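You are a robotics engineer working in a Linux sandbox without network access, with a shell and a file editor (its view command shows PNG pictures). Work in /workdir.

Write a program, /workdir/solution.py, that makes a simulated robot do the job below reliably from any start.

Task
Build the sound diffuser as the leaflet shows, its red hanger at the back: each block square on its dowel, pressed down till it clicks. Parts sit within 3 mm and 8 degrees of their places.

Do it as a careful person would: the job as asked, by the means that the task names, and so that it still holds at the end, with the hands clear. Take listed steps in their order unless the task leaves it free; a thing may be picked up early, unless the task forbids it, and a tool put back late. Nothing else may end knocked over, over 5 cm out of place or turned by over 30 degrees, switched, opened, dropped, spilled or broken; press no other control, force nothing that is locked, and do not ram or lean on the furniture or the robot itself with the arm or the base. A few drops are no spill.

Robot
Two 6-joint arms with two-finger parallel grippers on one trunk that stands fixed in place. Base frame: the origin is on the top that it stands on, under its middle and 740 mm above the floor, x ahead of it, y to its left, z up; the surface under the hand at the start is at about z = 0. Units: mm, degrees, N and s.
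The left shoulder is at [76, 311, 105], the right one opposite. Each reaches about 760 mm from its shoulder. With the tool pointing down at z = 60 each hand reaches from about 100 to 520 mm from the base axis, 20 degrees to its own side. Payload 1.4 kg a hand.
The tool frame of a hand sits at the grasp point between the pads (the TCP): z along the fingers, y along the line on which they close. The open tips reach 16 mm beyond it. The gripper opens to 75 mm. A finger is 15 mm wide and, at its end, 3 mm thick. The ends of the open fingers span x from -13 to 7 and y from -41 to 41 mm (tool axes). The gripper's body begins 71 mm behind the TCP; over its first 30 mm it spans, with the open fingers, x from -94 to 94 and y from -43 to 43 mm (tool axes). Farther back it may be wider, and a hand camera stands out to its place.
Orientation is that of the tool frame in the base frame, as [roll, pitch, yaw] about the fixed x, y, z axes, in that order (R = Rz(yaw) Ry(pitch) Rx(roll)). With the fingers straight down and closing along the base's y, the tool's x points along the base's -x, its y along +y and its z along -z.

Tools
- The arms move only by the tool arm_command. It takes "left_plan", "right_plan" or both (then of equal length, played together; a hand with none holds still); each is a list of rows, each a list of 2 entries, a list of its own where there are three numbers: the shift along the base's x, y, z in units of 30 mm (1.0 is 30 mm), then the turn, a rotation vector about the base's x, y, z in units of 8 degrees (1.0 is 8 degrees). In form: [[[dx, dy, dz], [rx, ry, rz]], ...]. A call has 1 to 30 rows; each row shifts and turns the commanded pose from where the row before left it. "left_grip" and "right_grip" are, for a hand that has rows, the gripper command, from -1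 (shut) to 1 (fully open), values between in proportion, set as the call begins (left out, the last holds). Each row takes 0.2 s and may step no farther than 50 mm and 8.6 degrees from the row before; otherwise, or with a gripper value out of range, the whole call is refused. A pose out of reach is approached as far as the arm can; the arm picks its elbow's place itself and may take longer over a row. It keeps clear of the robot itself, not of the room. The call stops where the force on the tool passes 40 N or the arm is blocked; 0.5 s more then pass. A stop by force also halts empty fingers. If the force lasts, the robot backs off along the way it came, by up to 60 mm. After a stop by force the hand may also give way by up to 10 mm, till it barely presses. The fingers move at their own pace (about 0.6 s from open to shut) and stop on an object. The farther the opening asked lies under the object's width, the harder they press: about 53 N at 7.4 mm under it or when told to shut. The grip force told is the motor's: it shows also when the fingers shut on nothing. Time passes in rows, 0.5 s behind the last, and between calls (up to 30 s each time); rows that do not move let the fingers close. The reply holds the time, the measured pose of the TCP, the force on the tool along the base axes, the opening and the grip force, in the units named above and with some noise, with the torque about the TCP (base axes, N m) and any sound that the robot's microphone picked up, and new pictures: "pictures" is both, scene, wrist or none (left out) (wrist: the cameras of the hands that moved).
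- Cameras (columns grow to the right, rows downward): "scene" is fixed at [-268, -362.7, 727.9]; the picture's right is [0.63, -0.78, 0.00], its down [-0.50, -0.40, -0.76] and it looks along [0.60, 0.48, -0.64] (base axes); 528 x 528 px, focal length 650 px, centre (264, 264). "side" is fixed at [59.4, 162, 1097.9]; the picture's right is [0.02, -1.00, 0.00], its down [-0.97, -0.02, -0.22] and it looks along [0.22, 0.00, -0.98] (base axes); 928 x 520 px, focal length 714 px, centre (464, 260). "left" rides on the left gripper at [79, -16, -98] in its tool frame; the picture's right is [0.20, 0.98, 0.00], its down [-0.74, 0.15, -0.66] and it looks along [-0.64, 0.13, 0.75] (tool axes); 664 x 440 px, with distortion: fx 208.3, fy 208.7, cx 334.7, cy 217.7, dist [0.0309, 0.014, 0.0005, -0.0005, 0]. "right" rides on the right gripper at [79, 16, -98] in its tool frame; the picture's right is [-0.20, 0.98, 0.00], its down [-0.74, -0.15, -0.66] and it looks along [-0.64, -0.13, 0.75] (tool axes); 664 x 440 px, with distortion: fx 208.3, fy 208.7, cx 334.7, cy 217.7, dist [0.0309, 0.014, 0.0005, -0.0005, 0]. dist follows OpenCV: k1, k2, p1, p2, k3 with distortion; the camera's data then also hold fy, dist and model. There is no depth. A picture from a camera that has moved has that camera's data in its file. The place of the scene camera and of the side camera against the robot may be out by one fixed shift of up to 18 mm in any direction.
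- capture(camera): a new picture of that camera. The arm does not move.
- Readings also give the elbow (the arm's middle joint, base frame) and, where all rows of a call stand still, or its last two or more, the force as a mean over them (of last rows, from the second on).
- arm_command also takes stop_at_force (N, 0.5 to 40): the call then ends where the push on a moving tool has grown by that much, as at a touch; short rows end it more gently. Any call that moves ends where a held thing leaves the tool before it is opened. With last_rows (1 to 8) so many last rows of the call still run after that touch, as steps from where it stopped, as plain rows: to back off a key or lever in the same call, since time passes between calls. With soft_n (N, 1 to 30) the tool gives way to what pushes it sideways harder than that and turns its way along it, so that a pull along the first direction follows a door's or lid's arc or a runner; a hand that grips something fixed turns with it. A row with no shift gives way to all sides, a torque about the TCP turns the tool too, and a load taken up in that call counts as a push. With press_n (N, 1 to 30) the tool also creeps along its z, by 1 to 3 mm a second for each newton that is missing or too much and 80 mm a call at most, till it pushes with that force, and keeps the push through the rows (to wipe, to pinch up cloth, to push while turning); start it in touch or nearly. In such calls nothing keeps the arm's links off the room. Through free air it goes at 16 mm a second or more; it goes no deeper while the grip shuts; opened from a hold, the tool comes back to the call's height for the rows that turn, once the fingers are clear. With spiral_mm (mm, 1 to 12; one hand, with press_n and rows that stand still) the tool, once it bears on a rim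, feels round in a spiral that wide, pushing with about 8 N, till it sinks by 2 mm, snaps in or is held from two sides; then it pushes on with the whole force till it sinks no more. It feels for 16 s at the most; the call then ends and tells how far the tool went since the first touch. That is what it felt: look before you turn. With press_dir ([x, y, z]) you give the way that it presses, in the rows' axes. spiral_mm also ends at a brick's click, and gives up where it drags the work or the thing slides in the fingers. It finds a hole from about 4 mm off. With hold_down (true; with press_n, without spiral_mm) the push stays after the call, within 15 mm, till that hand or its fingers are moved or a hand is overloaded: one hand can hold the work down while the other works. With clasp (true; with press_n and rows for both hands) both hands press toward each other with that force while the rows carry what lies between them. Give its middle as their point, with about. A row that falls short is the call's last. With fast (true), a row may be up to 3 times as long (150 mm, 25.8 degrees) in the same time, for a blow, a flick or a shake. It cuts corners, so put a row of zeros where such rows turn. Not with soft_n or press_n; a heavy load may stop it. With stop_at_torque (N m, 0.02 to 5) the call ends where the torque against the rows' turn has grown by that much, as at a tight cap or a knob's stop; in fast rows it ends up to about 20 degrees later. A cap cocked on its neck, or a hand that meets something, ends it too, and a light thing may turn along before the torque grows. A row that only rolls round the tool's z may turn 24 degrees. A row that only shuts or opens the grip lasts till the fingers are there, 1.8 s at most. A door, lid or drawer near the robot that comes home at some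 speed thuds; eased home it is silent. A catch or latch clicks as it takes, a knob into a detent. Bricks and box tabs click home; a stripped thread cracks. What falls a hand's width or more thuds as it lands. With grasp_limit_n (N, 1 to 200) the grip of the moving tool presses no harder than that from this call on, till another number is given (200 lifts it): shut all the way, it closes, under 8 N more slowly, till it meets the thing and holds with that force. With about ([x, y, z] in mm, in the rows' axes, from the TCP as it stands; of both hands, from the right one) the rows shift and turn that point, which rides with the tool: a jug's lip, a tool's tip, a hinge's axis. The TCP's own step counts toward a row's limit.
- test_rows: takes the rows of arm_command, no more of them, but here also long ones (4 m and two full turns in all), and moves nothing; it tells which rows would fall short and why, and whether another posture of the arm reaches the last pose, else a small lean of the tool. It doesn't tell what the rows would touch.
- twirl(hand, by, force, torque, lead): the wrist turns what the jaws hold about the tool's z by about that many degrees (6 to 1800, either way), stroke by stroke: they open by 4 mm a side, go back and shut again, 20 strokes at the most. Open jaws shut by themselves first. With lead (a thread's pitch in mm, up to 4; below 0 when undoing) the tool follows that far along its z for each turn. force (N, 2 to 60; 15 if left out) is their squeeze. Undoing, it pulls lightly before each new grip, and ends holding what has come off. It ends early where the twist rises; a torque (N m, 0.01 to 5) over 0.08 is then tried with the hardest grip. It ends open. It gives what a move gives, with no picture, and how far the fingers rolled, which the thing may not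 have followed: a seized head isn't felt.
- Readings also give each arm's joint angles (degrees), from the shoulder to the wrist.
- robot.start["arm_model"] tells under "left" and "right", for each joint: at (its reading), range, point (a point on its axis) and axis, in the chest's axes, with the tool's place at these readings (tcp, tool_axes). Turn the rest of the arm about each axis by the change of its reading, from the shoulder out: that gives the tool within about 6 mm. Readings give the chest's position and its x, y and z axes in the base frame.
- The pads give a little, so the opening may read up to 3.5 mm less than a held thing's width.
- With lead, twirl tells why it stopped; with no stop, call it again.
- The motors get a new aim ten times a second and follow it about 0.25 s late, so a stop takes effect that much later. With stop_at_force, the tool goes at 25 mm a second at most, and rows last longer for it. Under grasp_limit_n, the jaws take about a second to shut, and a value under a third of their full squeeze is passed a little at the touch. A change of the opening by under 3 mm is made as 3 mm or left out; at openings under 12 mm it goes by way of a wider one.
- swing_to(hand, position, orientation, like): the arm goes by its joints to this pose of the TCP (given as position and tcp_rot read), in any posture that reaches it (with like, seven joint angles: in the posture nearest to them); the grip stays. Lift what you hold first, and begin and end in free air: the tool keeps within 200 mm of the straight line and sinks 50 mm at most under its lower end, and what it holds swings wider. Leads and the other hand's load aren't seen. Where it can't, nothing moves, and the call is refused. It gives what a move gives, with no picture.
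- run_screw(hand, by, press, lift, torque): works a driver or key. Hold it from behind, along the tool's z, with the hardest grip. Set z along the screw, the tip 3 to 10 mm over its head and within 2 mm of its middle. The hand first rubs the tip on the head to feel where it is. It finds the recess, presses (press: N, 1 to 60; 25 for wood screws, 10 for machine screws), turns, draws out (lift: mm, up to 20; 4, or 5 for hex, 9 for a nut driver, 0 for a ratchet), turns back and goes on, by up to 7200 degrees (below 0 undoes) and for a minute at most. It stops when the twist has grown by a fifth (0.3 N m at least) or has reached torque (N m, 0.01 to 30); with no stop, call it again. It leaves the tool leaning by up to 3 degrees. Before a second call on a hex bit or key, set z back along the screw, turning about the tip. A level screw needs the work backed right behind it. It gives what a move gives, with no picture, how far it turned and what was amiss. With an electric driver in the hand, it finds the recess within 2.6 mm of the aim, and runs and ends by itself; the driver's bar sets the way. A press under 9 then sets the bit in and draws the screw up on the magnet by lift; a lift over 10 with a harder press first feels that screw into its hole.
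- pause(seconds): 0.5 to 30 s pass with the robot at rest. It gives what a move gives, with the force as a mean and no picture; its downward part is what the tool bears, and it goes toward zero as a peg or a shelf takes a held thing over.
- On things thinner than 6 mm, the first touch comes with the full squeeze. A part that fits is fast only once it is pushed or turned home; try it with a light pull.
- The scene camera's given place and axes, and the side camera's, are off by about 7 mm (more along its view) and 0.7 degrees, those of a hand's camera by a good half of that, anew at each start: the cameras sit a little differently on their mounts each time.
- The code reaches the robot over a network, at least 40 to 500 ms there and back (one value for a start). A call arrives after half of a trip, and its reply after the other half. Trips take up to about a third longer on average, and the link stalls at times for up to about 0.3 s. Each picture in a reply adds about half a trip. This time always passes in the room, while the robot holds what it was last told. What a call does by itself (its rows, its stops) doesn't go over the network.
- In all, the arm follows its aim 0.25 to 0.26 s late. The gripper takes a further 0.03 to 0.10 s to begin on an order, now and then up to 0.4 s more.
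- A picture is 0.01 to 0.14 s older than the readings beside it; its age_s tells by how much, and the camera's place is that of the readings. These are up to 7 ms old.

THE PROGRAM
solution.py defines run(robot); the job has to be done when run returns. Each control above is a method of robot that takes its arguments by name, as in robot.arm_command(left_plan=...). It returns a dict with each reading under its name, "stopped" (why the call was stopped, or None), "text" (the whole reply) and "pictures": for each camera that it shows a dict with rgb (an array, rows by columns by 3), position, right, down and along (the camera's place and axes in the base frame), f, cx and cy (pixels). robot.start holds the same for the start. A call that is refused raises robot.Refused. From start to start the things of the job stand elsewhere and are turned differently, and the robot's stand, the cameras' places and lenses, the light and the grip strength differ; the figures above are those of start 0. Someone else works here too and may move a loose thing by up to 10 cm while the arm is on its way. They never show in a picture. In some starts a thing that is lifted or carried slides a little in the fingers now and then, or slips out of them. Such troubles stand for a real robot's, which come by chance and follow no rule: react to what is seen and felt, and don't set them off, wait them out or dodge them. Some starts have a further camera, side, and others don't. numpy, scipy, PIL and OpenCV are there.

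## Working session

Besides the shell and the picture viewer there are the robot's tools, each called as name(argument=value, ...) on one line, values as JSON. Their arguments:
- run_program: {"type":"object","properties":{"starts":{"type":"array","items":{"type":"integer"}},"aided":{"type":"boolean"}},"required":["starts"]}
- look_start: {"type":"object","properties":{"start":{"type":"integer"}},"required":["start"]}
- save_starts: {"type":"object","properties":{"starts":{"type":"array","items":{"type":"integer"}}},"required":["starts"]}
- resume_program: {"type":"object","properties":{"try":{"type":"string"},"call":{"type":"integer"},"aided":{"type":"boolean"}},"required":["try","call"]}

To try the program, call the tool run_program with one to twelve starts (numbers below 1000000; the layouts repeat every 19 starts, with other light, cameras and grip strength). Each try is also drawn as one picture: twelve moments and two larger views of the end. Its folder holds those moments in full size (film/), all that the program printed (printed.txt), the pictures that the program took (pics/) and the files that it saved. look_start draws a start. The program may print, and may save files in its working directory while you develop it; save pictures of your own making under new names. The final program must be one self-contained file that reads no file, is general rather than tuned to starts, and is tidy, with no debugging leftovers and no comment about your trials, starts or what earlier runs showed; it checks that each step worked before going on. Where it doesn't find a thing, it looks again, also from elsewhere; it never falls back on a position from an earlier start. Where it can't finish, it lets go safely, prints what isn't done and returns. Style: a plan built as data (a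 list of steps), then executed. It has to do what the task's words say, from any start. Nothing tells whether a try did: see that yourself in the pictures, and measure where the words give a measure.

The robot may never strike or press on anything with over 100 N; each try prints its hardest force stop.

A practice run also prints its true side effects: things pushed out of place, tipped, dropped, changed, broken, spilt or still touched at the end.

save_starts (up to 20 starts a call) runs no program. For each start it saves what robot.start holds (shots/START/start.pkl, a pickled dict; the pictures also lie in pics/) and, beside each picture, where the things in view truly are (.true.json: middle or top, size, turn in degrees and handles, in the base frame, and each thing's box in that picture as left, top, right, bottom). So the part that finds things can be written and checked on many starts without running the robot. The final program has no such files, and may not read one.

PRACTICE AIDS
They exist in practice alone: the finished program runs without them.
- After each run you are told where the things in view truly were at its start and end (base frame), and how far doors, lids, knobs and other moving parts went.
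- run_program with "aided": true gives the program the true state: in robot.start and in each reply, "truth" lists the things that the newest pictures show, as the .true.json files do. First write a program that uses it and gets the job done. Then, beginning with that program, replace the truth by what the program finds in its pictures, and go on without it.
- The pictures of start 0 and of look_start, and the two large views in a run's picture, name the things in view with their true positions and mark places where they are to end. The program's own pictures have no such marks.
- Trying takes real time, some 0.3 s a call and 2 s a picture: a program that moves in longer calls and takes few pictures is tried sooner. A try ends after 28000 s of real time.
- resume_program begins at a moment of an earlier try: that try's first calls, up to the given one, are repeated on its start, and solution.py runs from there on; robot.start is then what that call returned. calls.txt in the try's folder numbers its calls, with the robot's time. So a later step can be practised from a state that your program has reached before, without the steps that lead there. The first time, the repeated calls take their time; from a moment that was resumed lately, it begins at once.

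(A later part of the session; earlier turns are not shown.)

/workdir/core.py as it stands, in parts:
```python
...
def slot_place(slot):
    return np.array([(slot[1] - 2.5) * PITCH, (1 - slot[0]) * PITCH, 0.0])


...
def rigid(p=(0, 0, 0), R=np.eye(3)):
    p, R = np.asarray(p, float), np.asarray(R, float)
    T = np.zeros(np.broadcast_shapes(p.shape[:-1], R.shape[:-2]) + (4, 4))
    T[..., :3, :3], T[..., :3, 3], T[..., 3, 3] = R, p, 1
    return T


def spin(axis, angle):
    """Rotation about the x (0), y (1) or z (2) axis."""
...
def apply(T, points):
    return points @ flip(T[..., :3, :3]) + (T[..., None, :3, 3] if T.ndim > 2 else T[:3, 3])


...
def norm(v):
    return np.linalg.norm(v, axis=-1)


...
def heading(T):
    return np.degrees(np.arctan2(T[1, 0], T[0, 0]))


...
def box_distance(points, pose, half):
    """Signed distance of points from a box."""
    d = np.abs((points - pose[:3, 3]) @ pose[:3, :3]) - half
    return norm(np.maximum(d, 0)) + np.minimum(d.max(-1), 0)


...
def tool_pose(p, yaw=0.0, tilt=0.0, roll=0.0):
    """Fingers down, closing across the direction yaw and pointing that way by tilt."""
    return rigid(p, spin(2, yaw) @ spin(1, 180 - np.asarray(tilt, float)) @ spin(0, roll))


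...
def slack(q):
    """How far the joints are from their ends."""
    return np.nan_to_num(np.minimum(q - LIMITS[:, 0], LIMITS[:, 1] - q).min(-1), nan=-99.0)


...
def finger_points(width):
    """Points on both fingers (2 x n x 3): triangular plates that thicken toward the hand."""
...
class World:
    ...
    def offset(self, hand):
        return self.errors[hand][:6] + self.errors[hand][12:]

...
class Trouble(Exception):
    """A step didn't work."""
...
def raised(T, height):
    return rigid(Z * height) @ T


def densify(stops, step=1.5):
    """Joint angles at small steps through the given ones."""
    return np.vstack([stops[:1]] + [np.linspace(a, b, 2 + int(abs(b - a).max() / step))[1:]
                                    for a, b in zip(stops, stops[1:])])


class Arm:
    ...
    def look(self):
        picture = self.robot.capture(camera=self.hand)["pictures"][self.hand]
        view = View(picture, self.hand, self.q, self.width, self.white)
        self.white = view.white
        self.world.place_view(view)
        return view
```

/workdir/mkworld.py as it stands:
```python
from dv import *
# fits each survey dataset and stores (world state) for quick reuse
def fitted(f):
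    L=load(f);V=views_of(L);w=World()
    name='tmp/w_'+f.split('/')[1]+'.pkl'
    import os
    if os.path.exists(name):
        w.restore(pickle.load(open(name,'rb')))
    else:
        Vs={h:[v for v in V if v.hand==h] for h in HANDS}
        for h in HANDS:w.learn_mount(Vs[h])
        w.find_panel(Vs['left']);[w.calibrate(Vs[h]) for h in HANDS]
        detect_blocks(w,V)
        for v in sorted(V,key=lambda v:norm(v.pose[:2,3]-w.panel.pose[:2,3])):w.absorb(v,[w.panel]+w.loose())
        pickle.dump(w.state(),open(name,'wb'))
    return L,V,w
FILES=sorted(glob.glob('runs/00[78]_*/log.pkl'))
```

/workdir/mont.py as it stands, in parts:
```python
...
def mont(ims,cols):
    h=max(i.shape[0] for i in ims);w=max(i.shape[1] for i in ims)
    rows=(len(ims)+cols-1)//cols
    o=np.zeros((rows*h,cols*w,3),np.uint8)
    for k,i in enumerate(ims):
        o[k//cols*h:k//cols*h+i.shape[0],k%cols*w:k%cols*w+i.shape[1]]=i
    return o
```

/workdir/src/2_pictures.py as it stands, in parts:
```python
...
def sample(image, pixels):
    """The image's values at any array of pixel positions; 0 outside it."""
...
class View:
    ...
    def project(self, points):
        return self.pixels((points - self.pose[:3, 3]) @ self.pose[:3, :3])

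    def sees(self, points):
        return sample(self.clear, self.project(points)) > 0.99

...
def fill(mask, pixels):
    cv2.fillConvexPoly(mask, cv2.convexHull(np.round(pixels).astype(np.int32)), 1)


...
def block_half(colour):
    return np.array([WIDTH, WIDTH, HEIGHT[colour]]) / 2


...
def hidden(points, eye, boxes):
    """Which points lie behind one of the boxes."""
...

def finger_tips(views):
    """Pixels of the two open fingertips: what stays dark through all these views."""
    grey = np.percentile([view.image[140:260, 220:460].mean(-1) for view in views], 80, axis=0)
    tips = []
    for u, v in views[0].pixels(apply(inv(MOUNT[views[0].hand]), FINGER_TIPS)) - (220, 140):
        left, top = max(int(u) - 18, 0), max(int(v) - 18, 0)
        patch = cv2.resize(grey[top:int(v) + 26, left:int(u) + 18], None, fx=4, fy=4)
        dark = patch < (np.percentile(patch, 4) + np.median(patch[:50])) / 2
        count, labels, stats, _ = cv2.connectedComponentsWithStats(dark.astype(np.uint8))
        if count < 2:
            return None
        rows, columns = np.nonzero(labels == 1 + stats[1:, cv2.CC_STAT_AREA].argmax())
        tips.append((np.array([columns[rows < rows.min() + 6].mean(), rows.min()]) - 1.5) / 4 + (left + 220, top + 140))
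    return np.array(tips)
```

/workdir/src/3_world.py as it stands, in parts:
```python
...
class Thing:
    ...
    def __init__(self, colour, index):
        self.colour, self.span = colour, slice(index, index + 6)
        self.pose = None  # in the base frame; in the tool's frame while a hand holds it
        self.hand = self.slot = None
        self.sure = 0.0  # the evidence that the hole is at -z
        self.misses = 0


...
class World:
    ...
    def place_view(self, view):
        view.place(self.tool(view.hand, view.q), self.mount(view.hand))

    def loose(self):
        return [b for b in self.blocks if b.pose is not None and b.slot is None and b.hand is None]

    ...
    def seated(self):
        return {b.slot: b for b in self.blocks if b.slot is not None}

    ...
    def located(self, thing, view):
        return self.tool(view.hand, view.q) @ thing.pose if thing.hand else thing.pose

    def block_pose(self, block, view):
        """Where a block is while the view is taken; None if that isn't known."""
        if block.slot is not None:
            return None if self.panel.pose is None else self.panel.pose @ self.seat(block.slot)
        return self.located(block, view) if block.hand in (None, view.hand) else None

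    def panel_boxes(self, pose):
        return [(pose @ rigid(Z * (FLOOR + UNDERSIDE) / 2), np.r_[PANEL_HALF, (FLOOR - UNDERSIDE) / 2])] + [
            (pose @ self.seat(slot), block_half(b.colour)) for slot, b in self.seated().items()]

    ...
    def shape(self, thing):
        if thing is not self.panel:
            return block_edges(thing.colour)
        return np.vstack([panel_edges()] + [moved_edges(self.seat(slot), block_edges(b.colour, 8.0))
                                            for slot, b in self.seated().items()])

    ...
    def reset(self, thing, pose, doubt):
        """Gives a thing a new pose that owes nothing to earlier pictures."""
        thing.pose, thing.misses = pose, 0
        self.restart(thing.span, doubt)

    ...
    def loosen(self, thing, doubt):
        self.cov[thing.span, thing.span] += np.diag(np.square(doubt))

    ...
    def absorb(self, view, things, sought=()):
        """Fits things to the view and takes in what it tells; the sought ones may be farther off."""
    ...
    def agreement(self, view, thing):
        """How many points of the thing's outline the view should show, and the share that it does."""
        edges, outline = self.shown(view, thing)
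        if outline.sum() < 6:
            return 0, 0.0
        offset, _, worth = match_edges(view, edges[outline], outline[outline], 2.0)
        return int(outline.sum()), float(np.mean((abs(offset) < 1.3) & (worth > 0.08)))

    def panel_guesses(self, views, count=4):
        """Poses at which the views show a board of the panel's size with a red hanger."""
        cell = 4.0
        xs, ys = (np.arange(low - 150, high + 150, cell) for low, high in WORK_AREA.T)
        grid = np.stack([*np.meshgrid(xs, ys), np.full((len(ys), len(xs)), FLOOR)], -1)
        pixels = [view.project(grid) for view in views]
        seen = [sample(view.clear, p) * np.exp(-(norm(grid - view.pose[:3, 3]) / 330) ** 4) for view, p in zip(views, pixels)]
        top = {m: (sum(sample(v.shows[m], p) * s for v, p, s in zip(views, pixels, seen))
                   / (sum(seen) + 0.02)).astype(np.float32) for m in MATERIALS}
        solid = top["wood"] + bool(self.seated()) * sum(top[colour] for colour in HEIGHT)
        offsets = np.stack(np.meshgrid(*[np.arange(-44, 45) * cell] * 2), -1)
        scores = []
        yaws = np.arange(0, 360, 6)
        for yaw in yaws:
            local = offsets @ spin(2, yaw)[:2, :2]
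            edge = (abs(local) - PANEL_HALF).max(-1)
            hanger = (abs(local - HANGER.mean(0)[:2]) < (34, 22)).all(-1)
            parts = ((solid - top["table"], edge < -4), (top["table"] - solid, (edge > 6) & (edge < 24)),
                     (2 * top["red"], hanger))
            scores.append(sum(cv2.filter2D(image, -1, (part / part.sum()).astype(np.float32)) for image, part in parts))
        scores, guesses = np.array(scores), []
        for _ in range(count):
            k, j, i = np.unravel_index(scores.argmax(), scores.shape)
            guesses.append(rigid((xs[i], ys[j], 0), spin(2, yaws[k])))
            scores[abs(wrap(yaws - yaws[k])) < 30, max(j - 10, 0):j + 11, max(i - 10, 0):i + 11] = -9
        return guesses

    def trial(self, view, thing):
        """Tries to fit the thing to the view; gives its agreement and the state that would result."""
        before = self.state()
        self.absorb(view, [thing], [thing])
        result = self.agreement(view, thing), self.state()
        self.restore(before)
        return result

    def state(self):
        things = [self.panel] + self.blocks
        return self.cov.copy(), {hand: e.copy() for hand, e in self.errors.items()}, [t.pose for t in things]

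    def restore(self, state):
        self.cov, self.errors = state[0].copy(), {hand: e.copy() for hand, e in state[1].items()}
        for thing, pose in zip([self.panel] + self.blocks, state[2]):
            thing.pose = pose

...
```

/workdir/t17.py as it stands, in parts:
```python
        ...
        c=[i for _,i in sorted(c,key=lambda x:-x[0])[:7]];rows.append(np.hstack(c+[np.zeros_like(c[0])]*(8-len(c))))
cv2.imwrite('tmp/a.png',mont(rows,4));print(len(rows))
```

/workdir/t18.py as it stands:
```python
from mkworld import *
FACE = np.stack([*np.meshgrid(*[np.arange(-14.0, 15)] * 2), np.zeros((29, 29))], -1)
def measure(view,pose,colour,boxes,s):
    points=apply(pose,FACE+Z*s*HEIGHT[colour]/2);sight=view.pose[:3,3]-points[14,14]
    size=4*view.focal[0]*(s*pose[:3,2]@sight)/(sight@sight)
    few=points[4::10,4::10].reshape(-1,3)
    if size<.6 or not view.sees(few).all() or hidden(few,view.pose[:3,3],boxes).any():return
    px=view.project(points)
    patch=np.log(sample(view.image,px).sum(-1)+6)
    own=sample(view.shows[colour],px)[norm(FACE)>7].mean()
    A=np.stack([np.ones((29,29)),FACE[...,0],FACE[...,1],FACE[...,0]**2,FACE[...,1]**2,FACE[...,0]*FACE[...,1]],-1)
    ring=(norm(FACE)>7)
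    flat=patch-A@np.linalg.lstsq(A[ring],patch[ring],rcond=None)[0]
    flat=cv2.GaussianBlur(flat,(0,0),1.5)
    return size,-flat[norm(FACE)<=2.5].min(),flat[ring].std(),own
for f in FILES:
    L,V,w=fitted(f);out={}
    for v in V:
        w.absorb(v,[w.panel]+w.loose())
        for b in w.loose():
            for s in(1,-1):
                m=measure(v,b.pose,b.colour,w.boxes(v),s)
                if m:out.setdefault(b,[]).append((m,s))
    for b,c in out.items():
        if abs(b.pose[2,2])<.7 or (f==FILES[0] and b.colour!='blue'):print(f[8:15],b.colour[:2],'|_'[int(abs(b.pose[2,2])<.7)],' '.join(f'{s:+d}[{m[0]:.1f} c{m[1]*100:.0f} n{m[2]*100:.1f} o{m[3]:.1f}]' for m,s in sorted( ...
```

```bash
cd /workdir
python3 - <<'EOF'
import re
p='/workdir/src/2_pictures.py';s=open(p).read()
s=s.replace('''def finger_tips(views):''','''FACE = np.stack([*np.meshgrid(*[np.arange(-14.0, 15)] * 2), np.zeros((29, 29))], -1)


def hole_size(eyes, face, boxes):
    """For cameras at eyes, how many pixels wide a hole in this end face (z outward) would look."""
    sight = eyes - face[:3, 3]
    size = 1700 * sight @ face[:3, 2] / norm(sight) ** 2
    for point in apply(face, FACE[4::20, 4::20].reshape(-1, 3)):
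        size[hidden(np.tile(point, (len(eyes), 1)), eyes, boxes)] = 0
    return size


def hole_evidence(view, face, colour, boxes):
    """Above 0 if the end face shows the dark spot of a hole, below 0 if it is plain."""
    size, points = hole_size(view.pose[None, :3, 3], face, boxes)[0], apply(face, FACE)
    if size < 1.4 or not view.sees(points[4:-4, 4:-4]).all():
        return 0.0
    pixels, ring = view.project(points), norm(FACE) > 7
    if sample(view.shows[colour], pixels)[ring].mean() < 0.8:
        return 0.0
    patch = np.log(sample(view.image, pixels).sum(-1) + 6)
    x, y = FACE[..., 0], FACE[..., 1]
    shading = np.stack([x ** 0, x, y, x * x, x * y, y * y], -1)
    dark = cv2.GaussianBlur(shading @ np.linalg.lstsq(shading[ring], patch[ring], rcond=None)[0] - patch, (0, 0), 1.5)
    grain = dark[ring].std()
    evidence = np.clip((dark[norm(FACE) <= 2.5].max() - 0.1 - grain) / (0.03 + grain), -3, 4)
    return evidence * min(size / (2 if evidence > 0 else 4), 1) ** 2


def end_faces(pose, colour):
    """The frames of a block's bottom and top, z outward."""
    return pose @ rigid(np.outer((-1, 1), Z) * HEIGHT[colour] / 2, spin(0, (180, 0)))


def finger_tips(views):''')
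open(p,'w').write(s)

p='/workdir/src/3_world.py';s=open(p).read()
s=s.replace('''    def panel_guesses(self''','''    def distance(self, view, thing):
        return norm(self.located(thing, view)[:3, 3] - view.pose[:3, 3])

    def contradicted(self, view, thing):
        count, share = self.agreement(view, thing)
        return count >= 12 and share < 0.55 and self.distance(view, thing) < (400 if thing is self.panel else 300)

    def observe(self, view, sought=()):
        """Takes in a view. Gives the things that it doesn't show where they were, nor near by."""
        self.place_view(view)
        things = [self.panel] + [b for b in self.loose() if self.distance(view, b) < 450]
        things += [b for b in self.blocks if b.hand == view.hand]
        before = self.state()
        self.absorb(view, things, sought)
        odd = [thing for thing in things if self.contradicted(view, thing)]
        if odd:
            self.restore(before)
            self.absorb(view, [t for t in things if t not in odd], [t for t in sought if t not in odd])
        gone = [thing for thing in odd if not self.refit(view, thing)]
        for block in things[1:]:
            if block not in gone:
                self.read_hole(view, block)
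        return gone

    def refit(self, view, thing):
        """Seeks a thing that has shifted a little, on the table or between the fingers."""
        before, best = self.state(), (0.7, None)
        for scale in (0.3, 1, 1):
            self.loosen(thing, scale * np.array((10, 0, 10, 0, 20, 0) if thing.hand else (10, 10, 0, 0, 0, 10)))
            (count, share), state = self.trial(view, thing)
            self.restore(before)
            if count >= 10 and share > best[0]:
                best = share, state
            if best[0] > 0.85:
                break
        self.restore(best[1] or before)
        self.place_view(view)
        return best[1] is not None

    def read_hole(self, view, block):
        """Weighs which end of the block has the hole, and turns its frame round if it is the other."""
        bottom, top = (hole_evidence(view, face, block.colour, self.boxes(view))
                       for face in end_faces(self.located(block, view), block.colour))
        block.sure = min(block.sure + bottom - top, 6.0)
        if block.sure < 0:
            block.pose, block.sure = block.pose @ rigid(R=spin(0, 180)), -block.sure

    def colour_seen(self, view, block):
        """The share of a block's visible faces that shows its colour."""
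        inside = np.stack(np.meshgrid(*[np.linspace(-0.7, 0.7, 4)] * 3), -1).reshape(-1, 3)
        pose = self.block_pose(block, view)
        points = apply(pose, inside * block_half(block.colour))
        others = [box for box in self.boxes(view) if norm(box[0][:3, 3] - pose[:3, 3]) > 1]
        points = points[view.sees(points) & ~hidden(points, view.pose[:3, 3], others)]
        return sample(view.shows[block.colour], view.project(points)).mean() if len(points) > 8 else 1.0

    def panel_guesses(self''')
s=s.replace('''        self.misses = 0
''','').replace("thing.pose, thing.misses = pose, 0","thing.pose = pose")
open(p,'w').write(s)
EOF
cat > src/6_room.py <<'EOF'


# ----------------------------------------------------------------------------- keeping clear

CELL = 4.0
MAP_CORNER = np.array([0.0, -560.0])
POSTS = ((0, 0, 60), (60, 300, 55), (60, -300, 55))  # the camera's pole and the arms' feet: x, y, radius
FLAT_THINGS = 11.0  # trays and boards are no higher than this
FAR = 40.0  # distances count up to this
BODY = np.array(  # the hand behind its fingers, as balls in the tool's frame: x, y, z, radius
    [(x, y, -78, 10) for x in (-87, -65, -43, -20, 3) for y in (-38, -13, 13, 38)]
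    + [(-44, 0, z, 32) for z in (-105, -135, -165)] + [(-44, 0, z, 38) for z in (-205, -245)]
    + [(x, 0, -114, 12) for x in (0, 25, 50)], float)


def balls(points, radius=0.0):
    return np.c_[points.reshape(-1, 3), np.full(points.size // 3, radius)]


def hand_balls(hand, width):
    return np.vstack([balls(finger_points(width)), BODY, (88, -16 * SIDE[hand], -108, 21)])


def load_balls(block):
    steps = np.stack(np.meshgrid(*[(-1, 0, 1)] * 3), -1).reshape(-1, 3)
    return balls(apply(block.pose, steps * block_half(block.colour)))


def distance_map(blocked):
    return cv2.distanceTransform((~blocked).astype(np.uint8), cv2.DIST_L2, 5) * CELL - CELL / 2


def cells(points):
    return (points[..., :2] - MAP_CORNER) / CELL


class Room:
    """A map of the bare table and of the leaflet, and how near things come to what stands there."""

    def __init__(self, world):
        self.world = world
        self.grid = np.stack(np.meshgrid(np.arange(0, 720, CELL), np.arange(-560, 880, CELL), [0.0]), -1)[:, :, 0]
        self.table, self.paper = np.zeros((2,) + self.grid.shape[:2], np.float32)
        self.to_leaflet = np.full_like(self.table, 999)
        self.bare = np.zeros_like(self.table)

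    def learn(self, view):
        pixels = view.project(self.grid)
        table, paper, cream, wood = (sample(view.shows[m], pixels) for m in ("table", "paper", "cream", "wood"))
        weight = 0.6 * sample(view.clear, pixels) * np.exp(-(norm(self.grid - view.pose[:3, 3]) / 520) ** 4)
        self.table += weight * (table - (table + paper + cream + wood) * self.table)
        self.paper += weight * (paper + cream - (table + paper + cream + wood) * self.paper)
        self.bare = (cv2.medianBlur(self.table, 3) > np.maximum(0.3, self.paper)).astype(np.float32)
        sheet = cv2.morphologyEx((self.paper > np.maximum(0.2, self.table)).astype(np.uint8), cv2.MORPH_OPEN, np.ones((3, 3)))
        count, labels, stats, _ = cv2.connectedComponentsWithStats(cv2.morphologyEx(sheet, cv2.MORPH_CLOSE, np.ones((5, 5))))
        large = np.isin(labels, 1 + np.nonzero(stats[1:, cv2.CC_STAT_AREA] > 500)[0])
        if large.any():
            hull = np.zeros_like(sheet)
            fill(hull, np.argwhere(large)[:, ::-1])
            self.to_leaflet = distance_map(hull > 0)

    def obstacles(self, skip=None):
        world = self.world
        boxes = [(b.pose, block_half(b.colour)) for b in world.loose() if b is not skip]
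        if world.panel.pose is not None and skip is not world.panel:
            pose = world.panel.pose
            boxes += world.panel_boxes(pose)[1:] + [(pose, np.r_[PANEL_HALF, RIM_TOP])]
            boxes += [(pose @ rigid(slot_place(slot)), np.array([DOWEL_RADIUS, DOWEL_RADIUS, DOWEL_TOP]))
                      for slot in SLOTS if slot not in world.seated()]
        return boxes

    def clearance(self, poses, shape, skip=None, walls=0.0):
        """For each pose, how far the balls of a shape keep from everything; walls count that much farther."""
        if len(poses) > 4000:
            return np.concatenate([self.clearance(part, shape, skip, walls) for part in np.array_split(poses, 2)])
        points = apply(poses.astype(np.float32), shape[:, :3].astype(np.float32)).reshape(-1, 3)
        (x, y, z), radii = points.T.copy(), np.tile(shape[:, 3].astype(np.float32), len(poses))
        leaflet = FAR * 3 - sample(FAR * 3 - self.to_leaflet, cells(points - 0.2 * np.outer(z, X)))
        wall = np.minimum.reduce([leaflet] + [np.hypot(x - px, y - py) - radius for px, py, radius in POSTS])
        nearest = np.minimum(wall + walls, z - FLAT_THINGS * (sample(self.bare, cells(points)) < 0.99))
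        for pose, half in self.obstacles(skip):
            reach = abs(pose[:3, :3]) @ half + FAR
            near = np.nonzero((abs(y - pose[1, 3]) - radii < reach[1]) & (z - radii < pose[2, 3] + reach[2]))[0]
            near = near[abs(x[near] - pose[0, 3]) - radii[near] < reach[0]]
            nearest[near] = np.minimum(nearest[near], box_distance(points[near], pose, half))
        return np.minimum((nearest - radii).reshape(len(poses), len(shape)).min(1), FAR)

    def elbow_room(self, skip=None):
        """A map of the distance to the nearest place that isn't bare table, were the thing skip away."""
        taken, own = (self.bare < 0.5).astype(np.uint8), np.zeros(self.bare.shape, np.uint8)
        panel = self.world.panel
        outline = np.vstack([CORNERS * np.r_[PANEL_HALF, 0], HANGER.mean(0) + CORNERS * (HANGER[1] - HANGER[0]) / 2])
        if skip is panel:
            fill(own, cells(apply(panel.pose, outline)))
            taken[cv2.dilate(own, np.ones((7, 7))) > 0] = 0
        else:
            fill(taken, cells(apply(panel.pose, outline)))
        for block in self.world.loose():
            fill(taken, cells(apply(block.pose, CORNERS * block_half(block.colour))))
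        return distance_map(taken > 0)
EOF
cat > t19.py <<'EOF'
from mkworld import *
ims=[]
for f in FILES:
    L,V,w=fitted(f);room=Room(w);t=time.time();out=[]
    for v in V:
        gone=w.observe(v);room.learn(v);out+=[(V.index(v),g.colour,w.agreement(v,g),round(float(w.colour_seen(v,g)),2) if g is not w.panel else 0) for g in gone]
    print(f,round(time.time()-t,1),out);print('   ',' '.join(f"{b.colour[:2]}{'|_'[int(abs(b.pose[2,2])<.7)]}{b.sure:.1f}" for b in w.loose()))
    im=np.dstack([room.paper*255,room.bare*160,(room.to_leaflet<1)*160]).astype('u1')
    for p,h in room.obstacles():cv2.polylines(im,[cv2.convexHull(np.round(cells(apply(p,CORNERS*h))).astype('i4'))],True,(0,200,255))
    ims.append(cv2.resize(im.transpose(1,0,2)[::-1,::-1],None,fx=2,fy=2,interpolation=0))
cv2.imwrite('tmp/a.png',mont(ims,2))
EOF
time python3 t19.py
```

```text
runs/007_start0/log.pkl 2.3 []
    bl_6.0 cr|6.0 br|4.3 or_0.0 bl_6.0 cr|6.0 or|6.0 br|5.3 cr|6.0 bl|6.0 cr|6.0 br|4.6 br|3.3 cr|6.0 bl|6.0 or_6.0 br|6.0 or|6.0
runs/008_start1/log.pkl 2.6 []
    bl_6.0 cr|6.0 br|6.0 or|6.0 bl|6.0 cr|5.9 or_6.0 br|6.0 cr|6.0 bl|6.0 cr|6.0 br|6.0 br|6.0 cr|6.0 bl|6.0 or_1.1 br|6.0 or_0.5
runs/008_start14/log.pkl 2.8 [(1, 'orange', (52, 0.3076923076923077), 0.97)]
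    bl_0.1 cr|6.0 br_0.0 or|6.0 bl_0.0 cr|6.0 or|6.0 br|6.0 cr|6.0 bl|6.0 cr|6.0 br_0.4 br|6.0 cr|6.0 bl|6.0 or_0.0 br|6.0 or_0.0
runs/008_start16/log.pkl 2.7 []
    bl_0.0 cr|5.6 br|6.0 or|6.0 bl_0.0 cr|6.0 or|6.0 br|6.0 cr|6.0 bl_0.0 cr|6.0 br_0.0 br|6.0 cr|6.0 bl|6.0 or|6.0 br|4.6 or|6.0
runs/008_start4/log.pkl 2.4 [(6, 'blue', (28, 0.32142857142857145), 0.92)]
    bl_0.6 cr|6.0 br_3.2 or|6.0 bl|6.0 cr|6.0 or|6.0 br|6.0 cr|6.0 bl_0.0 cr|6.0 br|6.0 br|6.0 cr|6.0 bl|6.0 or|6.0 br|6.0 or_0.0
runs/008_start7/log.pkl 2.2 []
    bl_6.0 cr|6.0 br|5.4 or|6.0 bl_1.1 cr|6.0 or|6.0 br|4.7 cr|6.0 bl_5.3 cr|6.0 br|2.4 br|4.7 cr|6.0 bl_0.0 or_6.0 br_0.0 or_0.0
real	0m18.271s
user	0m31.996s
sys	0m0.634s
```

View /workdir/tmp/a.png

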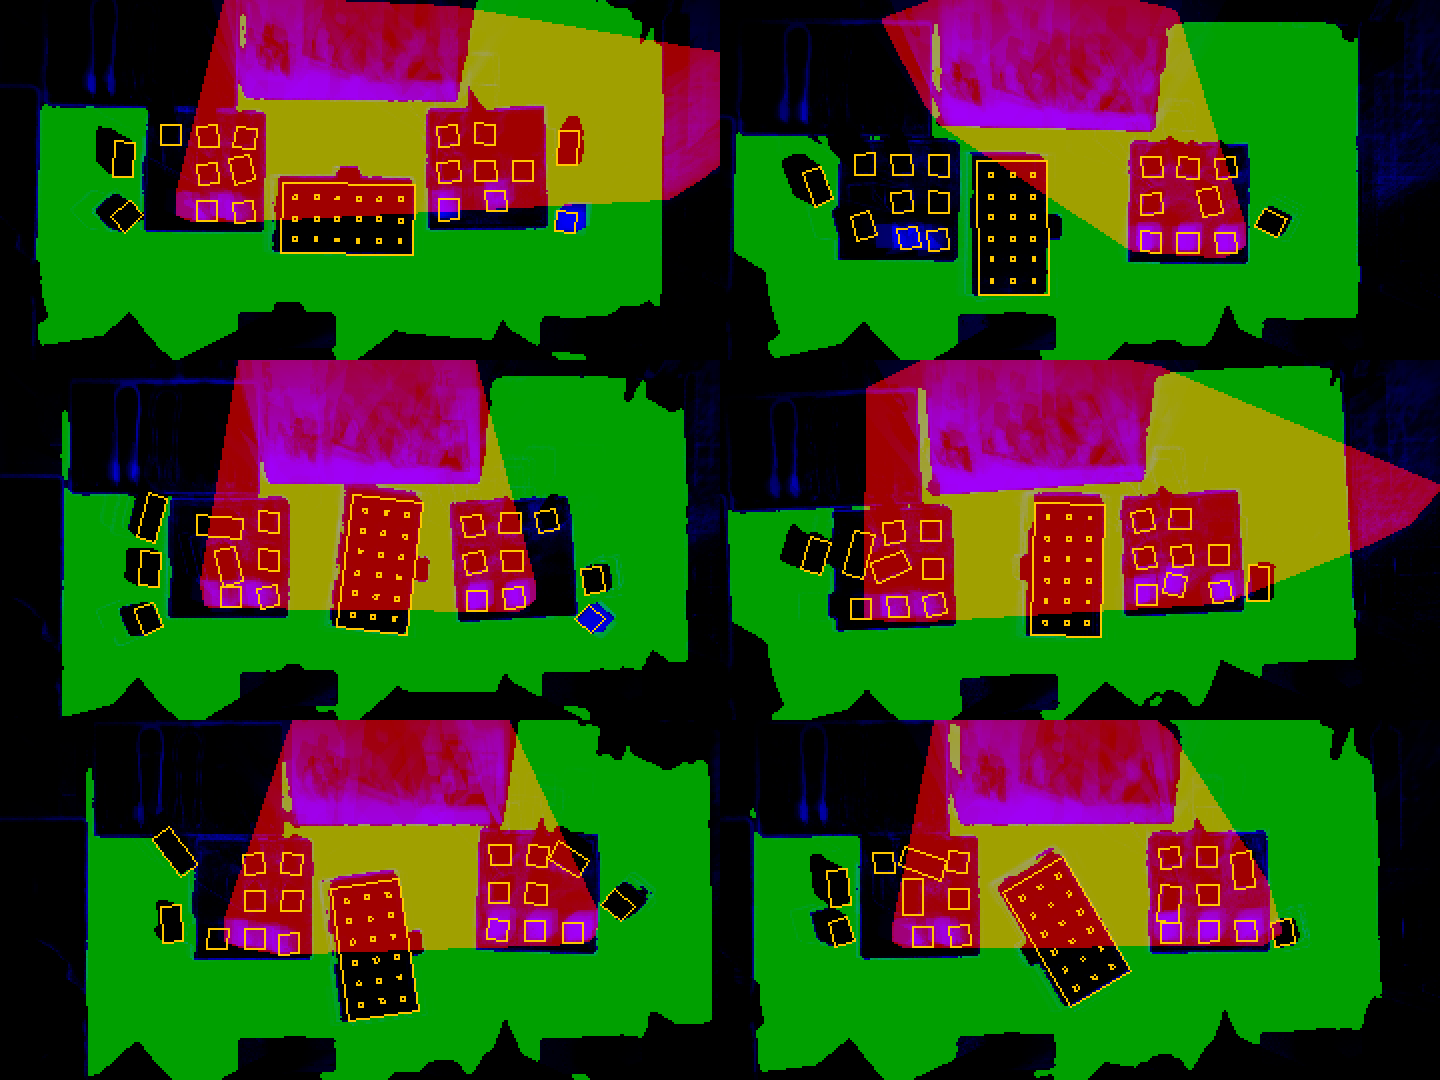

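```bash
cd /workdir && python3 - <<'EOF'
p='/workdir/src/6_room.py';s=open(p).read()
a=s.index('        self.table += weight');b=s.index('    def obstacles')
s=s[:a]+'''        ground = table + paper + cream + wood
        self.table += weight * (table - ground * self.table)
        self.paper += weight * (paper - ground * self.paper)
        self.bare = (cv2.medianBlur(self.table, 3) > np.maximum(0.3, self.paper)).astype(np.float32)
        sheet = (self.paper > np.maximum(0.2, self.table)) & (self.grid[..., 0] > 420)
        sheet = cv2.morphologyEx(sheet.astype(np.uint8), cv2.MORPH_OPEN, np.ones((3, 3)))
        count, labels, stats, _ = cv2.connectedComponentsWithStats(sheet)
        if count > 1:
            hull = np.zeros_like(sheet)
            fill(hull, np.argwhere(labels == 1 + stats[1:, cv2.CC_STAT_AREA].argmax())[:, ::-1])
            self.to_leaflet = distance_map(hull > 0)

'''+s[b:]
open(p,'w').write(s)
EOF
cat > src/7_plan.py <<'EOF'


# -------------------------------------------------------------------------------------- planning

PAD = np.array([1.0, 0.0, 10.0])  # the middle of the grip, in the tool's frame
RELEASE = 52.0  # the opening that just frees a block
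REGRASP = 8.0  # the cost of one more move, against those of tight room and stretched joints
QUARTERS = rigid(R=spin(2, (0, 90, 180, 270)))


@lru_cache(None)
def grasps(colour):
    """Tool poses in a block's frame, and what each costs."""
    half = block_half(colour)
    heights = sorted({end * max(half[2] - depth, 0) for depth in (9, 14, 20, 32) for end in (1, -1)})
    tilt, z = (a.ravel() for a in np.meshgrid(np.arange(-180, 180, 5), heights))
    holds = tool_pose(np.outer(z, Z), 0, tilt) @ rigid(-PAD)
    free = (box_distance(apply(holds, BODY[:, :3]), np.eye(4), half) - BODY[:, 3]).min(1) > 10
    return holds[free], np.interp(half[2] - abs(z[free]), (9, 14, 20), (1.5, 0.6, 0))


def leeway(world, hand, tools):
    return slack(ik(hand, tools) - world.offset(hand))


def hold_costs(room, hand, block, places, holds, lift):
    """What it costs to have the hand on a block at each place in each hold, and the tool poses for that."""
    tools = (places[:, None] @ QUARTERS)[:, None] @ holds[:, None]
    flat, cost = tools.reshape(-1, 4, 4), np.full(tools.shape[:3], np.inf)
    index = np.nonzero((flat[:, 2, 2] < -0.3) & (abs(flat[:, 2, 1]) < 0.5))[0]
    spare = np.minimum(leeway(room.world, hand, flat[index]) - 3, leeway(room.world, hand, raised(flat[index], lift)) - 1.5)
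    index, spare = index[spare > 0], spare[spare > 0]
    if len(index):
        clear = room.clearance(flat[index], hand_balls(hand, RELEASE), block)
        cost.flat[index] = np.where(clear > 1.5, 14 * np.exp(-clear / 3.5) + 5 * np.exp(-spare / 5), np.inf)
    return cost.min(2), np.take_along_axis(tools, cost.argmin(2)[..., None, None, None], 2)[:, :, 0]


def free_spots(room, count=10):
    """Places on the bare table, well apart, where a block can be set down."""
    grid = room.grid[::3, ::3].reshape(-1, 3)
    space = sample(room.elbow_room(), cells(grid))
    middle = room.world.panel.pose[:3, 3] * (0.5, 0.3, 0)
    worth = np.where(space > 56, np.minimum(space, 80) - 0.08 * norm(grid - middle), -np.inf)
    spots = []
    while len(spots) < count and np.isfinite(worth.max()):
        spots.append(grid[worth.argmax()])
        worth[norm(grid - spots[-1]) < 80] = -np.inf
    return spots


def entry_height(world, slot):
    """How far above its seat a block is clear of its dowel and of the blocks around it."""
    around = [HEIGHT[b.colour] for other, b in world.seated().items() if abs(np.subtract(other, slot)).max() == 1]
    return max(around + [DOWEL_TOP - FLOOR])


class Journey:
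    """The cheapest way for a block to a free dowel of its colour, if need be by way of the table:
    to change hands, to stand it up or to take a better hold."""

    def __init__(self, room, block):
        self.room, self.world, self.block = room, room.world, block
        self.slots = [s for s in SLOTS if LEAFLET[s[0]][s[1]] == block.colour and s not in self.world.seated()]
        self.holds, self.hold_cost = grasps(block.colour)
        self.onward = {hand: self.seat_costs(hand, self.holds).min(0) for hand in HANDS}
        self.stages = self.remaining = None

    def seat_costs(self, hand, holds):
        """Slots on the right come first, as do the blocks that lie there."""
        tilt = np.degrees(np.arctan2(-holds[:, 2, 0], -holds[:, 2, 2]))
        awkward = np.where((tilt > -12) & (tilt < 42), 0.003 * (tilt - 17) ** 2, np.inf)
        costs = []
        for slot in self.slots:
            seat = self.world.panel.pose @ self.world.seat(slot)
            cost, _ = hold_costs(self.room, hand, self.block, seat[None], holds, entry_height(self.world, slot) + 20)
            costs.append(cost[0] + awkward + 0.01 * (slot_place((0, 5)) - slot_place(slot))[0])
        return np.array(costs)

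    def stage(self):
        """Works out what remains to be done from each way of resting on a free spot."""
        height = HEIGHT[self.block.colour]
        rests = np.concatenate([rigid(Z * height / 2, spin(2, np.arange(0, 90, 22.5))),
                                rigid(Z * WIDTH / 2, spin(2, np.arange(0, 360, 22.5)) @ spin(1, 90))])
        self.stages = (rigid(np.reshape(free_spots(self.room), (-1, 1, 3))) @ rests).reshape(-1, 4, 4)
        costs = {hand: hold_costs(self.room, hand, self.block, self.stages, self.holds, 30)[0] for hand in HANDS}
        for _ in range(3):
            self.remaining = REGRASP + np.min([(costs[h] + self.hold_cost + self.onward[h]).min(1) for h in HANDS], 0)
            for hand in HANDS:
                by_table = np.min(costs[hand] + self.remaining[:, None], 0, initial=np.inf)
                self.onward[hand] = np.minimum(self.onward[hand], by_table)

    def pick(self, hands=HANDS):
        """The cost of the whole way, the hand that picks the block and its pose."""
        options = []
        for hand in hands:
            cost, tools = hold_costs(self.room, hand, self.block, self.block.pose[None], self.holds, 30)
            total = cost[0] + self.hold_cost + self.onward[hand]
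            options.append((total.min(), hand, tools[0, total.argmin()]))
        best = min(options, key=lambda option: option[0])
        if best[0] > REGRASP + 3 and self.stages is None:
            self.stage()
            return self.pick(hands)
        return best

    def destination(self):
        """For the block as it is held: a slot, or None for the table, and its pose there."""
        hand, hold = self.block.hand, inv(self.block.pose)[None]
        costs = self.seat_costs(hand, hold)[:, 0]
        if costs.min() > REGRASP + 2:
            if self.stages is None:
                self.stage()
            by_table = hold_costs(self.room, hand, self.block, self.stages, hold, 30)[0][:, 0]
            costs = np.r_[costs, by_table + np.minimum(self.remaining, 99)]
        best = costs.argmin()
        if np.isinf(costs[best]):
            raise Trouble("the block can't be set down as it is held")
        if best >= len(self.slots):
            return None, self.stages[best - len(self.slots)]
        return self.slots[best], self.world.panel.pose @ self.world.seat(self.slots[best])


def lifted(hand, q, level, back=0.0):
    """Joint angles with the tool raised to a level and drawn toward the arm's foot; the tool may lean more."""
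    T = fk(hand, q)
    out = (T[:3, 3] - BASE[hand]) * (1, 1, 0)
    back = min(back, max(norm(out) - 230, 0))
    for more in (0, 20, 50, 100):
        angles = ik(hand, rigid(Z * max(level - T[2, 3], 0) - out / norm(out) * (back + more)) @ T)
        if np.isfinite(angles).all():
            return np.clip(angles, np.minimum(q, LIMITS[:, 0] + 4), np.maximum(q, LIMITS[:, 1] - 4))
    return q


def route(room, hand, start, goal, shape, margin):
    """Joint angles that lead up, across and down again, as low as leaves that margin."""
    def clearance(stops):
        return room.clearance(fk(hand, densify(np.array(stops), 2.5)), shape, walls=15).min()

    ends = [(q, fk(hand, q)[2, 3], min(clearance([q]), margin) - 3) for q in (start, goal)]
    low, best = min(height for _, height, _ in ends), (-np.inf, None)
    for rise, back in sorted(itertools.product((0, 25, 50, 80, 115, 155, 200), (0, 60, 130)), key=sum):
        level = low + rise
        legs = [[q] + [lifted(hand, q, z) for z in np.linspace(height, level, 4)[1:] if z > height] for q, height, _ in ends]
        across = [lifted(hand, q, level, back) for q in (start, goal)]
        spare = min([clearance(leg) - need for leg, (_, _, need) in zip(legs, ends)]
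                    + [clearance([legs[0][-1], *across, legs[1][-1]]) - margin])
        if spare > best[0] + 1:
            best = spare, legs[0][1:] + across + legs[1][::-1]
        if spare >= 0:
            break
    if best[0] < -margin:
        raise Trouble("there is no clear way")
    return best[1]


def viewpoints(hand, target, yaws, heights=np.arange(150, 221, 10)):
    """Tool poses whose camera has the target just ahead of the fingers, and how awkward each is."""
    yaw, tilt, roll, z = (a.ravel() for a in np.meshgrid(yaws, np.arange(-20, 41, 4), np.arange(-24, 25, 6), heights))
    R = tool_pose(0 * Z, yaw, tilt, roll)[:, :3, :3]
    sight, eye = R @ (-0.34, 0, 0.94), R @ MOUNT[hand][:3, 3]
    tools = rigid(target + sight * ((z + eye[:, 2] - target[2]) / sight[:, 2])[:, None] - eye, R)
    q = ik(hand, tools)
    good = (slack(q) > 5) & (q[:, 2] > -62)
    return tools[good], (abs(tilt) + 0.7 * abs(roll) - 0.25 * z)[good]
EOF
cat > t20.py <<'EOF'
from mkworld import *
def desc(T):
    return f"({T[0,3]:.0f},{T[1,3]:.0f},{T[2,3]:.0f} t{np.degrees(np.arctan2(-T[2,0],-T[2,2])):.0f} y{heading(T@rigid(R=spin(1,180))):.0f})"
for f in FILES[int(sys.argv[1]):int(sys.argv[2])]:
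    L,V,w=fitted(f);room=Room(w)
    for v in V:w.observe(v);room.learn(v)
    # fake the turn
    own=np.zeros(room.bare.shape,'u1');fill(own,cells(apply(w.panel.pose,CORNERS*[145,105,0])))
    trays=cv2.erode(((room.bare<.5)&(own==0)).astype('u1'),np.ones((3,3)));room.bare[(own>0)]=1
    w.panel.pose=rigid((300,w.panel.pose[1,3]*.3+.7*185,0),spin(2,-90))
    print(f,'spots',np.array(free_spots(room))[:,:2].astype(int).tolist());t0=time.time()
    for c in HEIGHT:
        for b in sorted([b for b in w.loose() if b.colour==c],key=lambda b:b.pose[1,3]):
            t=time.time();line=f"  {c[:2]}{'|_'[int(abs(b.pose[2,2])<.7)]}"
            if b.sure<2 and int(sys.argv[3]):b.pose=b.pose@rigid(R=spin(0,180))
            J=Journey(room,b)
            for k in range(5):
                cost,h,T=J.pick()
                line+=f" c{cost:.0f} {h[0]}{desc(T)}"
                if np.isinf(cost):b.pose=None;break
                b.pose=inv(T)@b.pose;b.hand=h
                slot,P=J.destination();cc,T2=hold_costs(room,h,b,P[None],inv(b.pose)[None],30);b.hand=None
                line+=f">{desc(T2[0,0])}"
                if slot:b.slot=slot;b.pose=None;line+=f' {slot}';break
                b.pose=P
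            print(line,f'{time.time()-t:.1f}s') if k or cost>8 else 0
    print('  total',round(time.time()-t0))
EOF
time python3 t20.py 0 6 0
```

```text
runs/007_start0/log.pkl spots [[144, 52], [144, 136], [144, -32], [156, -116], [168, -200], [168, -284], [168, 424], [156, 220], [204, -356], [108, 484]]
  cr| c9 r(274,-254,31 t10 y-3)>(342,78,45 t10 y90) (0, 5) 0.2s
  or_ c23 l(368,392,34 t46 y14)>(136,60,28 t45 y-45) c11 r(152,44,27 t50 y135)>(159,-123,37 t-40 y-68) c1 l(155,-115,40 t15 y-68)>(340,163,54 t15 y-0) (0, 3) 2.9s
  or_ c26 l(273,636,27 t-34 y132)>(156,-108,43 t55 y-90) c3 l(156,-114,40 t15 y-90)>(298,289,54 t15 y-0) (1, 0) 3.1s
  bl_ c24 r(438,-259,30 t0 y-1)>(167,-127,30 t0 y-45) c10 r(171,-131,28 t-30 y-45)>(147,44,56 t60 y113) c1 l(143,54,60 t20 y-68)>(342,124,74 t20 y-90) (0, 4) 4.0s
  bl_ cinf l(364,632,19 t90 y-133) 3.3s
  total 15
runs/008_start1/log.pkl spots [[120, 88], [120, 4], [156, 160], [168, -272], [156, 244], [516, -80], [60, 148], [384, -260], [108, 484], [132, -80]]
  or_ c23 r(270,-227,30 t-0 y62)>(384,-256,30 t0 y-90) c10 r(384,-278,28 t-35 y-90)>(123,81,43 t55 y112) c0 l(119,89,40 t15 y-68)>(256,112,54 t15 y-0) (2, 5) 2.8s
  or_ c21 l(306,-104,36 t-15 y-168)>(51,148,29 t-15 y180) c11 l(78,148,28 t-35 y0)>(135,-73,43 t55 y-113) c1 l(133,-79,40 t15 y-113)>(340,196,54 t15 y-0) (0, 3) 2.7s
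  or_ c14 l(253,588,32 t50 y15)>(67,148,37 t-40 y-0) c3 l(58,148,40 t15 y0)>(298,322,54 t15 y0) (1, 0) 2.7s
  bl_ cinf l(312,669,19 t90 y154) 2.8s
  total 13
runs/008_start14/log.pkl spots [[144, 52], [144, 136], [120, -32], [168, 220], [120, 472], [528, -176], [396, -356], [528, -260], [144, -164], [336, -416]]
  cr| c9 r(200,-302,31 t9 y47)>(342,59,45 t10 y90) (0, 5) 0.2s
  or_ c23 r(278,-308,30 t-0 y8)>(396,-357,30 t0 y-112) c10 r(389,-372,28 t-35 y-112)>(147,45,43 t55 y112) c0 l(143,53,40 t15 y-68)>(258,62,54 t15 y-90) (2, 5) 2.7s
  or_ c23 l(206,583,36 t-0 y20)>(144,129,30 t-5 y-90) c13 r(144,118,27 t50 y90)>(137,-164,43 t-40 y180) c3 l(144,-162,40 t20 y-90)>(298,270,54 t20 y-0) (1, 0) 2.5s
  bl_ c21 l(309,421,36 t-0 y14)>(116,472,30 t0 y180) c11 l(99,472,28 t-30 y180)>(147,-156,56 t60 y-113) c3 l(145,-162,60 t20 y-113)>(340,270,74 t20 y-0) (0, 0) 2.6s
  bl_ c19 l(278,580,28 t-35 y175)>(144,-156,57 t55 y-90) c3 l(144,-160,59 t30 y-90)>(258,190,73 t30 y-90) (2, 2) 2.7s
  br_ c12 l(380,420,34 t-30 y-95)>(123,464,64 t60 y112) c2 l(121,471,68 t15 y112)>(256,270,82 t15 y0) (2, 0) 2.5s
  br_ c19 l(383,579,29 t-32 y164)>(144,-156,64 t60 y-90) c4 l(144,-161,85 t25 y-90)>(297,228,99 t25 y-0) (1, 1) 3.1s
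  total 18
runs/008_start16/log.pkl spots [[132, 52], [144, 148], [132, -44], [156, 232], [204, -308], [156, 316], [396, -248], [540, -56], [288, -308], [96, 484]]
  cr| c11 l(265,-31,37 t20 y-9)>(298,205,45 t20 y0) (1, 2) 0.2s
  cr| c12 l(247,30,36 t35 y-88)>(342,84,44 t35 y-90) (0, 5) 2.7s
  bl_ c22 r(302,-201,29 t-25 y-3)>(135,44,66 t65 y113) c1 l(131,54,60 t20 y-68)>(342,124,74 t20 y-90) (0, 4) 4.0s
  bl_ c27 l(303,541,36 t0 y112)>(100,482,30 t0 y-22) c11 l(115,476,28 t-30 y-22)>(135,-36,56 t60 y-113) c3 l(133,-43,60 t15 y-113)>(340,289,74 t15 y-0) (0, 0) 3.4s
  bl_ cinf l(360,676,19 t90 y-61) 3.0s
  br_ c14 l(298,607,33 t-35 y164)>(135,-37,77 t55 y-112) c4 l(133,-42,86 t20 y-113)>(298,247,100 t20 y-0) (1, 1) 3.2s
  total 18
runs/008_start4/log.pkl spots [[144, 52], [144, -32], [108, 124], [156, 196], [168, -200], [180, -104], [168, -284], [156, 328], [156, 424], [432, -8]]
  cr| c12 l(270,301,37 t15 y-89)>(256,231,45 t15 y-0) (2, 1) 2.2s
  or_ c23 r(345,-360,31 t-2 y48)>(180,-108,30 t0 y90) c10 l(180,-92,27 t50 y-90)>(149,427,37 t-40 y157) c0 l(155,425,40 t15 y-23)>(258,65,54 t15 y-90) (2, 5) 3.0s
  bl_ c22 r(429,-275,34 t25 y58)>(163,-111,29 t25 y23) c10 l(199,-96,28 t-30 y22)>(180,-96,56 t60 y-90) c1 l(180,-102,60 t20 y-90)>(342,108,74 t20 y-90) (0, 4) 3.2s
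  bl_ c27 l(296,532,29 t-0 y5)>(143,429,30 t0 y-23) c11 l(136,432,28 t-35 y158)>(180,-96,57 t55 y-90) c3 l(180,-100,59 t30 y-90)>(258,193,73 t30 y-90) (2, 2) 3.2s
  br_ c20 l(459,532,30 t47 y39)>(149,427,38 t-45 y157) c4 l(154,425,86 t20 y-23)>(298,231,100 t20 y-0) (1, 1) 2.6s
  total 16
runs/008_start7/log.pkl spots [[144, 52], [144, 136], [144, -32], [180, -248], [168, 364], [156, 220], [192, -332], [156, 448], [192, -104], [396, -308]]
  or_ c25 r(297,-246,30 t0 y13)>(192,-98,30 t0 y90) c10 l(192,-92,27 t50 y-90)>(149,451,37 t-40 y157) c0 l(155,449,40 t15 y-23)>(258,81,54 t15 y-90) (2, 5) 2.6s
  or_ c29 l(300,637,28 t1 y15)>(152,452,30 t0 y135) c12 l(144,460,28 t-35 y135)>(189,-97,43 t55 y-68) c3 l(191,-103,40 t15 y-68)>(298,290,54 t15 y-0) (1, 0) 2.4s
  bl_ c21 l(395,-170,32 t-35 y-172)>(141,463,28 t-35 y135) c10 l(171,433,28 t-30 y-45)>(192,-96,56 t60 y-90) c1 l(192,-102,60 t20 y-90)>(342,124,74 t20 y-90) (0, 4) 3.1s
  bl_ c21 l(334,-19,36 t10 y-4)>(167,437,30 t10 y135) c11 l(141,463,28 t-35 y135)>(192,-96,57 t55 y-90) c2 l(192,-100,59 t30 y-90)>(296,164,73 t30 y-0) (1, 3) 3.0s
  bl_ c22 l(346,492,35 t16 y0)>(168,436,30 t15 y135) c11 l(141,463,28 t-35 y135)>(189,-97,57 t55 y-68) c3 l(191,-103,60 t15 y-68)>(340,290,74 t15 y-0) (0, 0) 2.9s
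  bl_ cinf l(418,645,19 t90 y-86) 2.9s
  br_ c22 l(422,448,35 t15 y71)>(182,-79,30 t15 y-67) c11 r(204,-133,28 t-30 y-67)>(147,44,76 t60 y113) c3 l(144,53,68 t10 y-68)>(257,290,82 t10 y-0) (2, 0) 2.3s
  total 20
real	1m59.018s
user	2m11.631s
sys	0m2.369s
```

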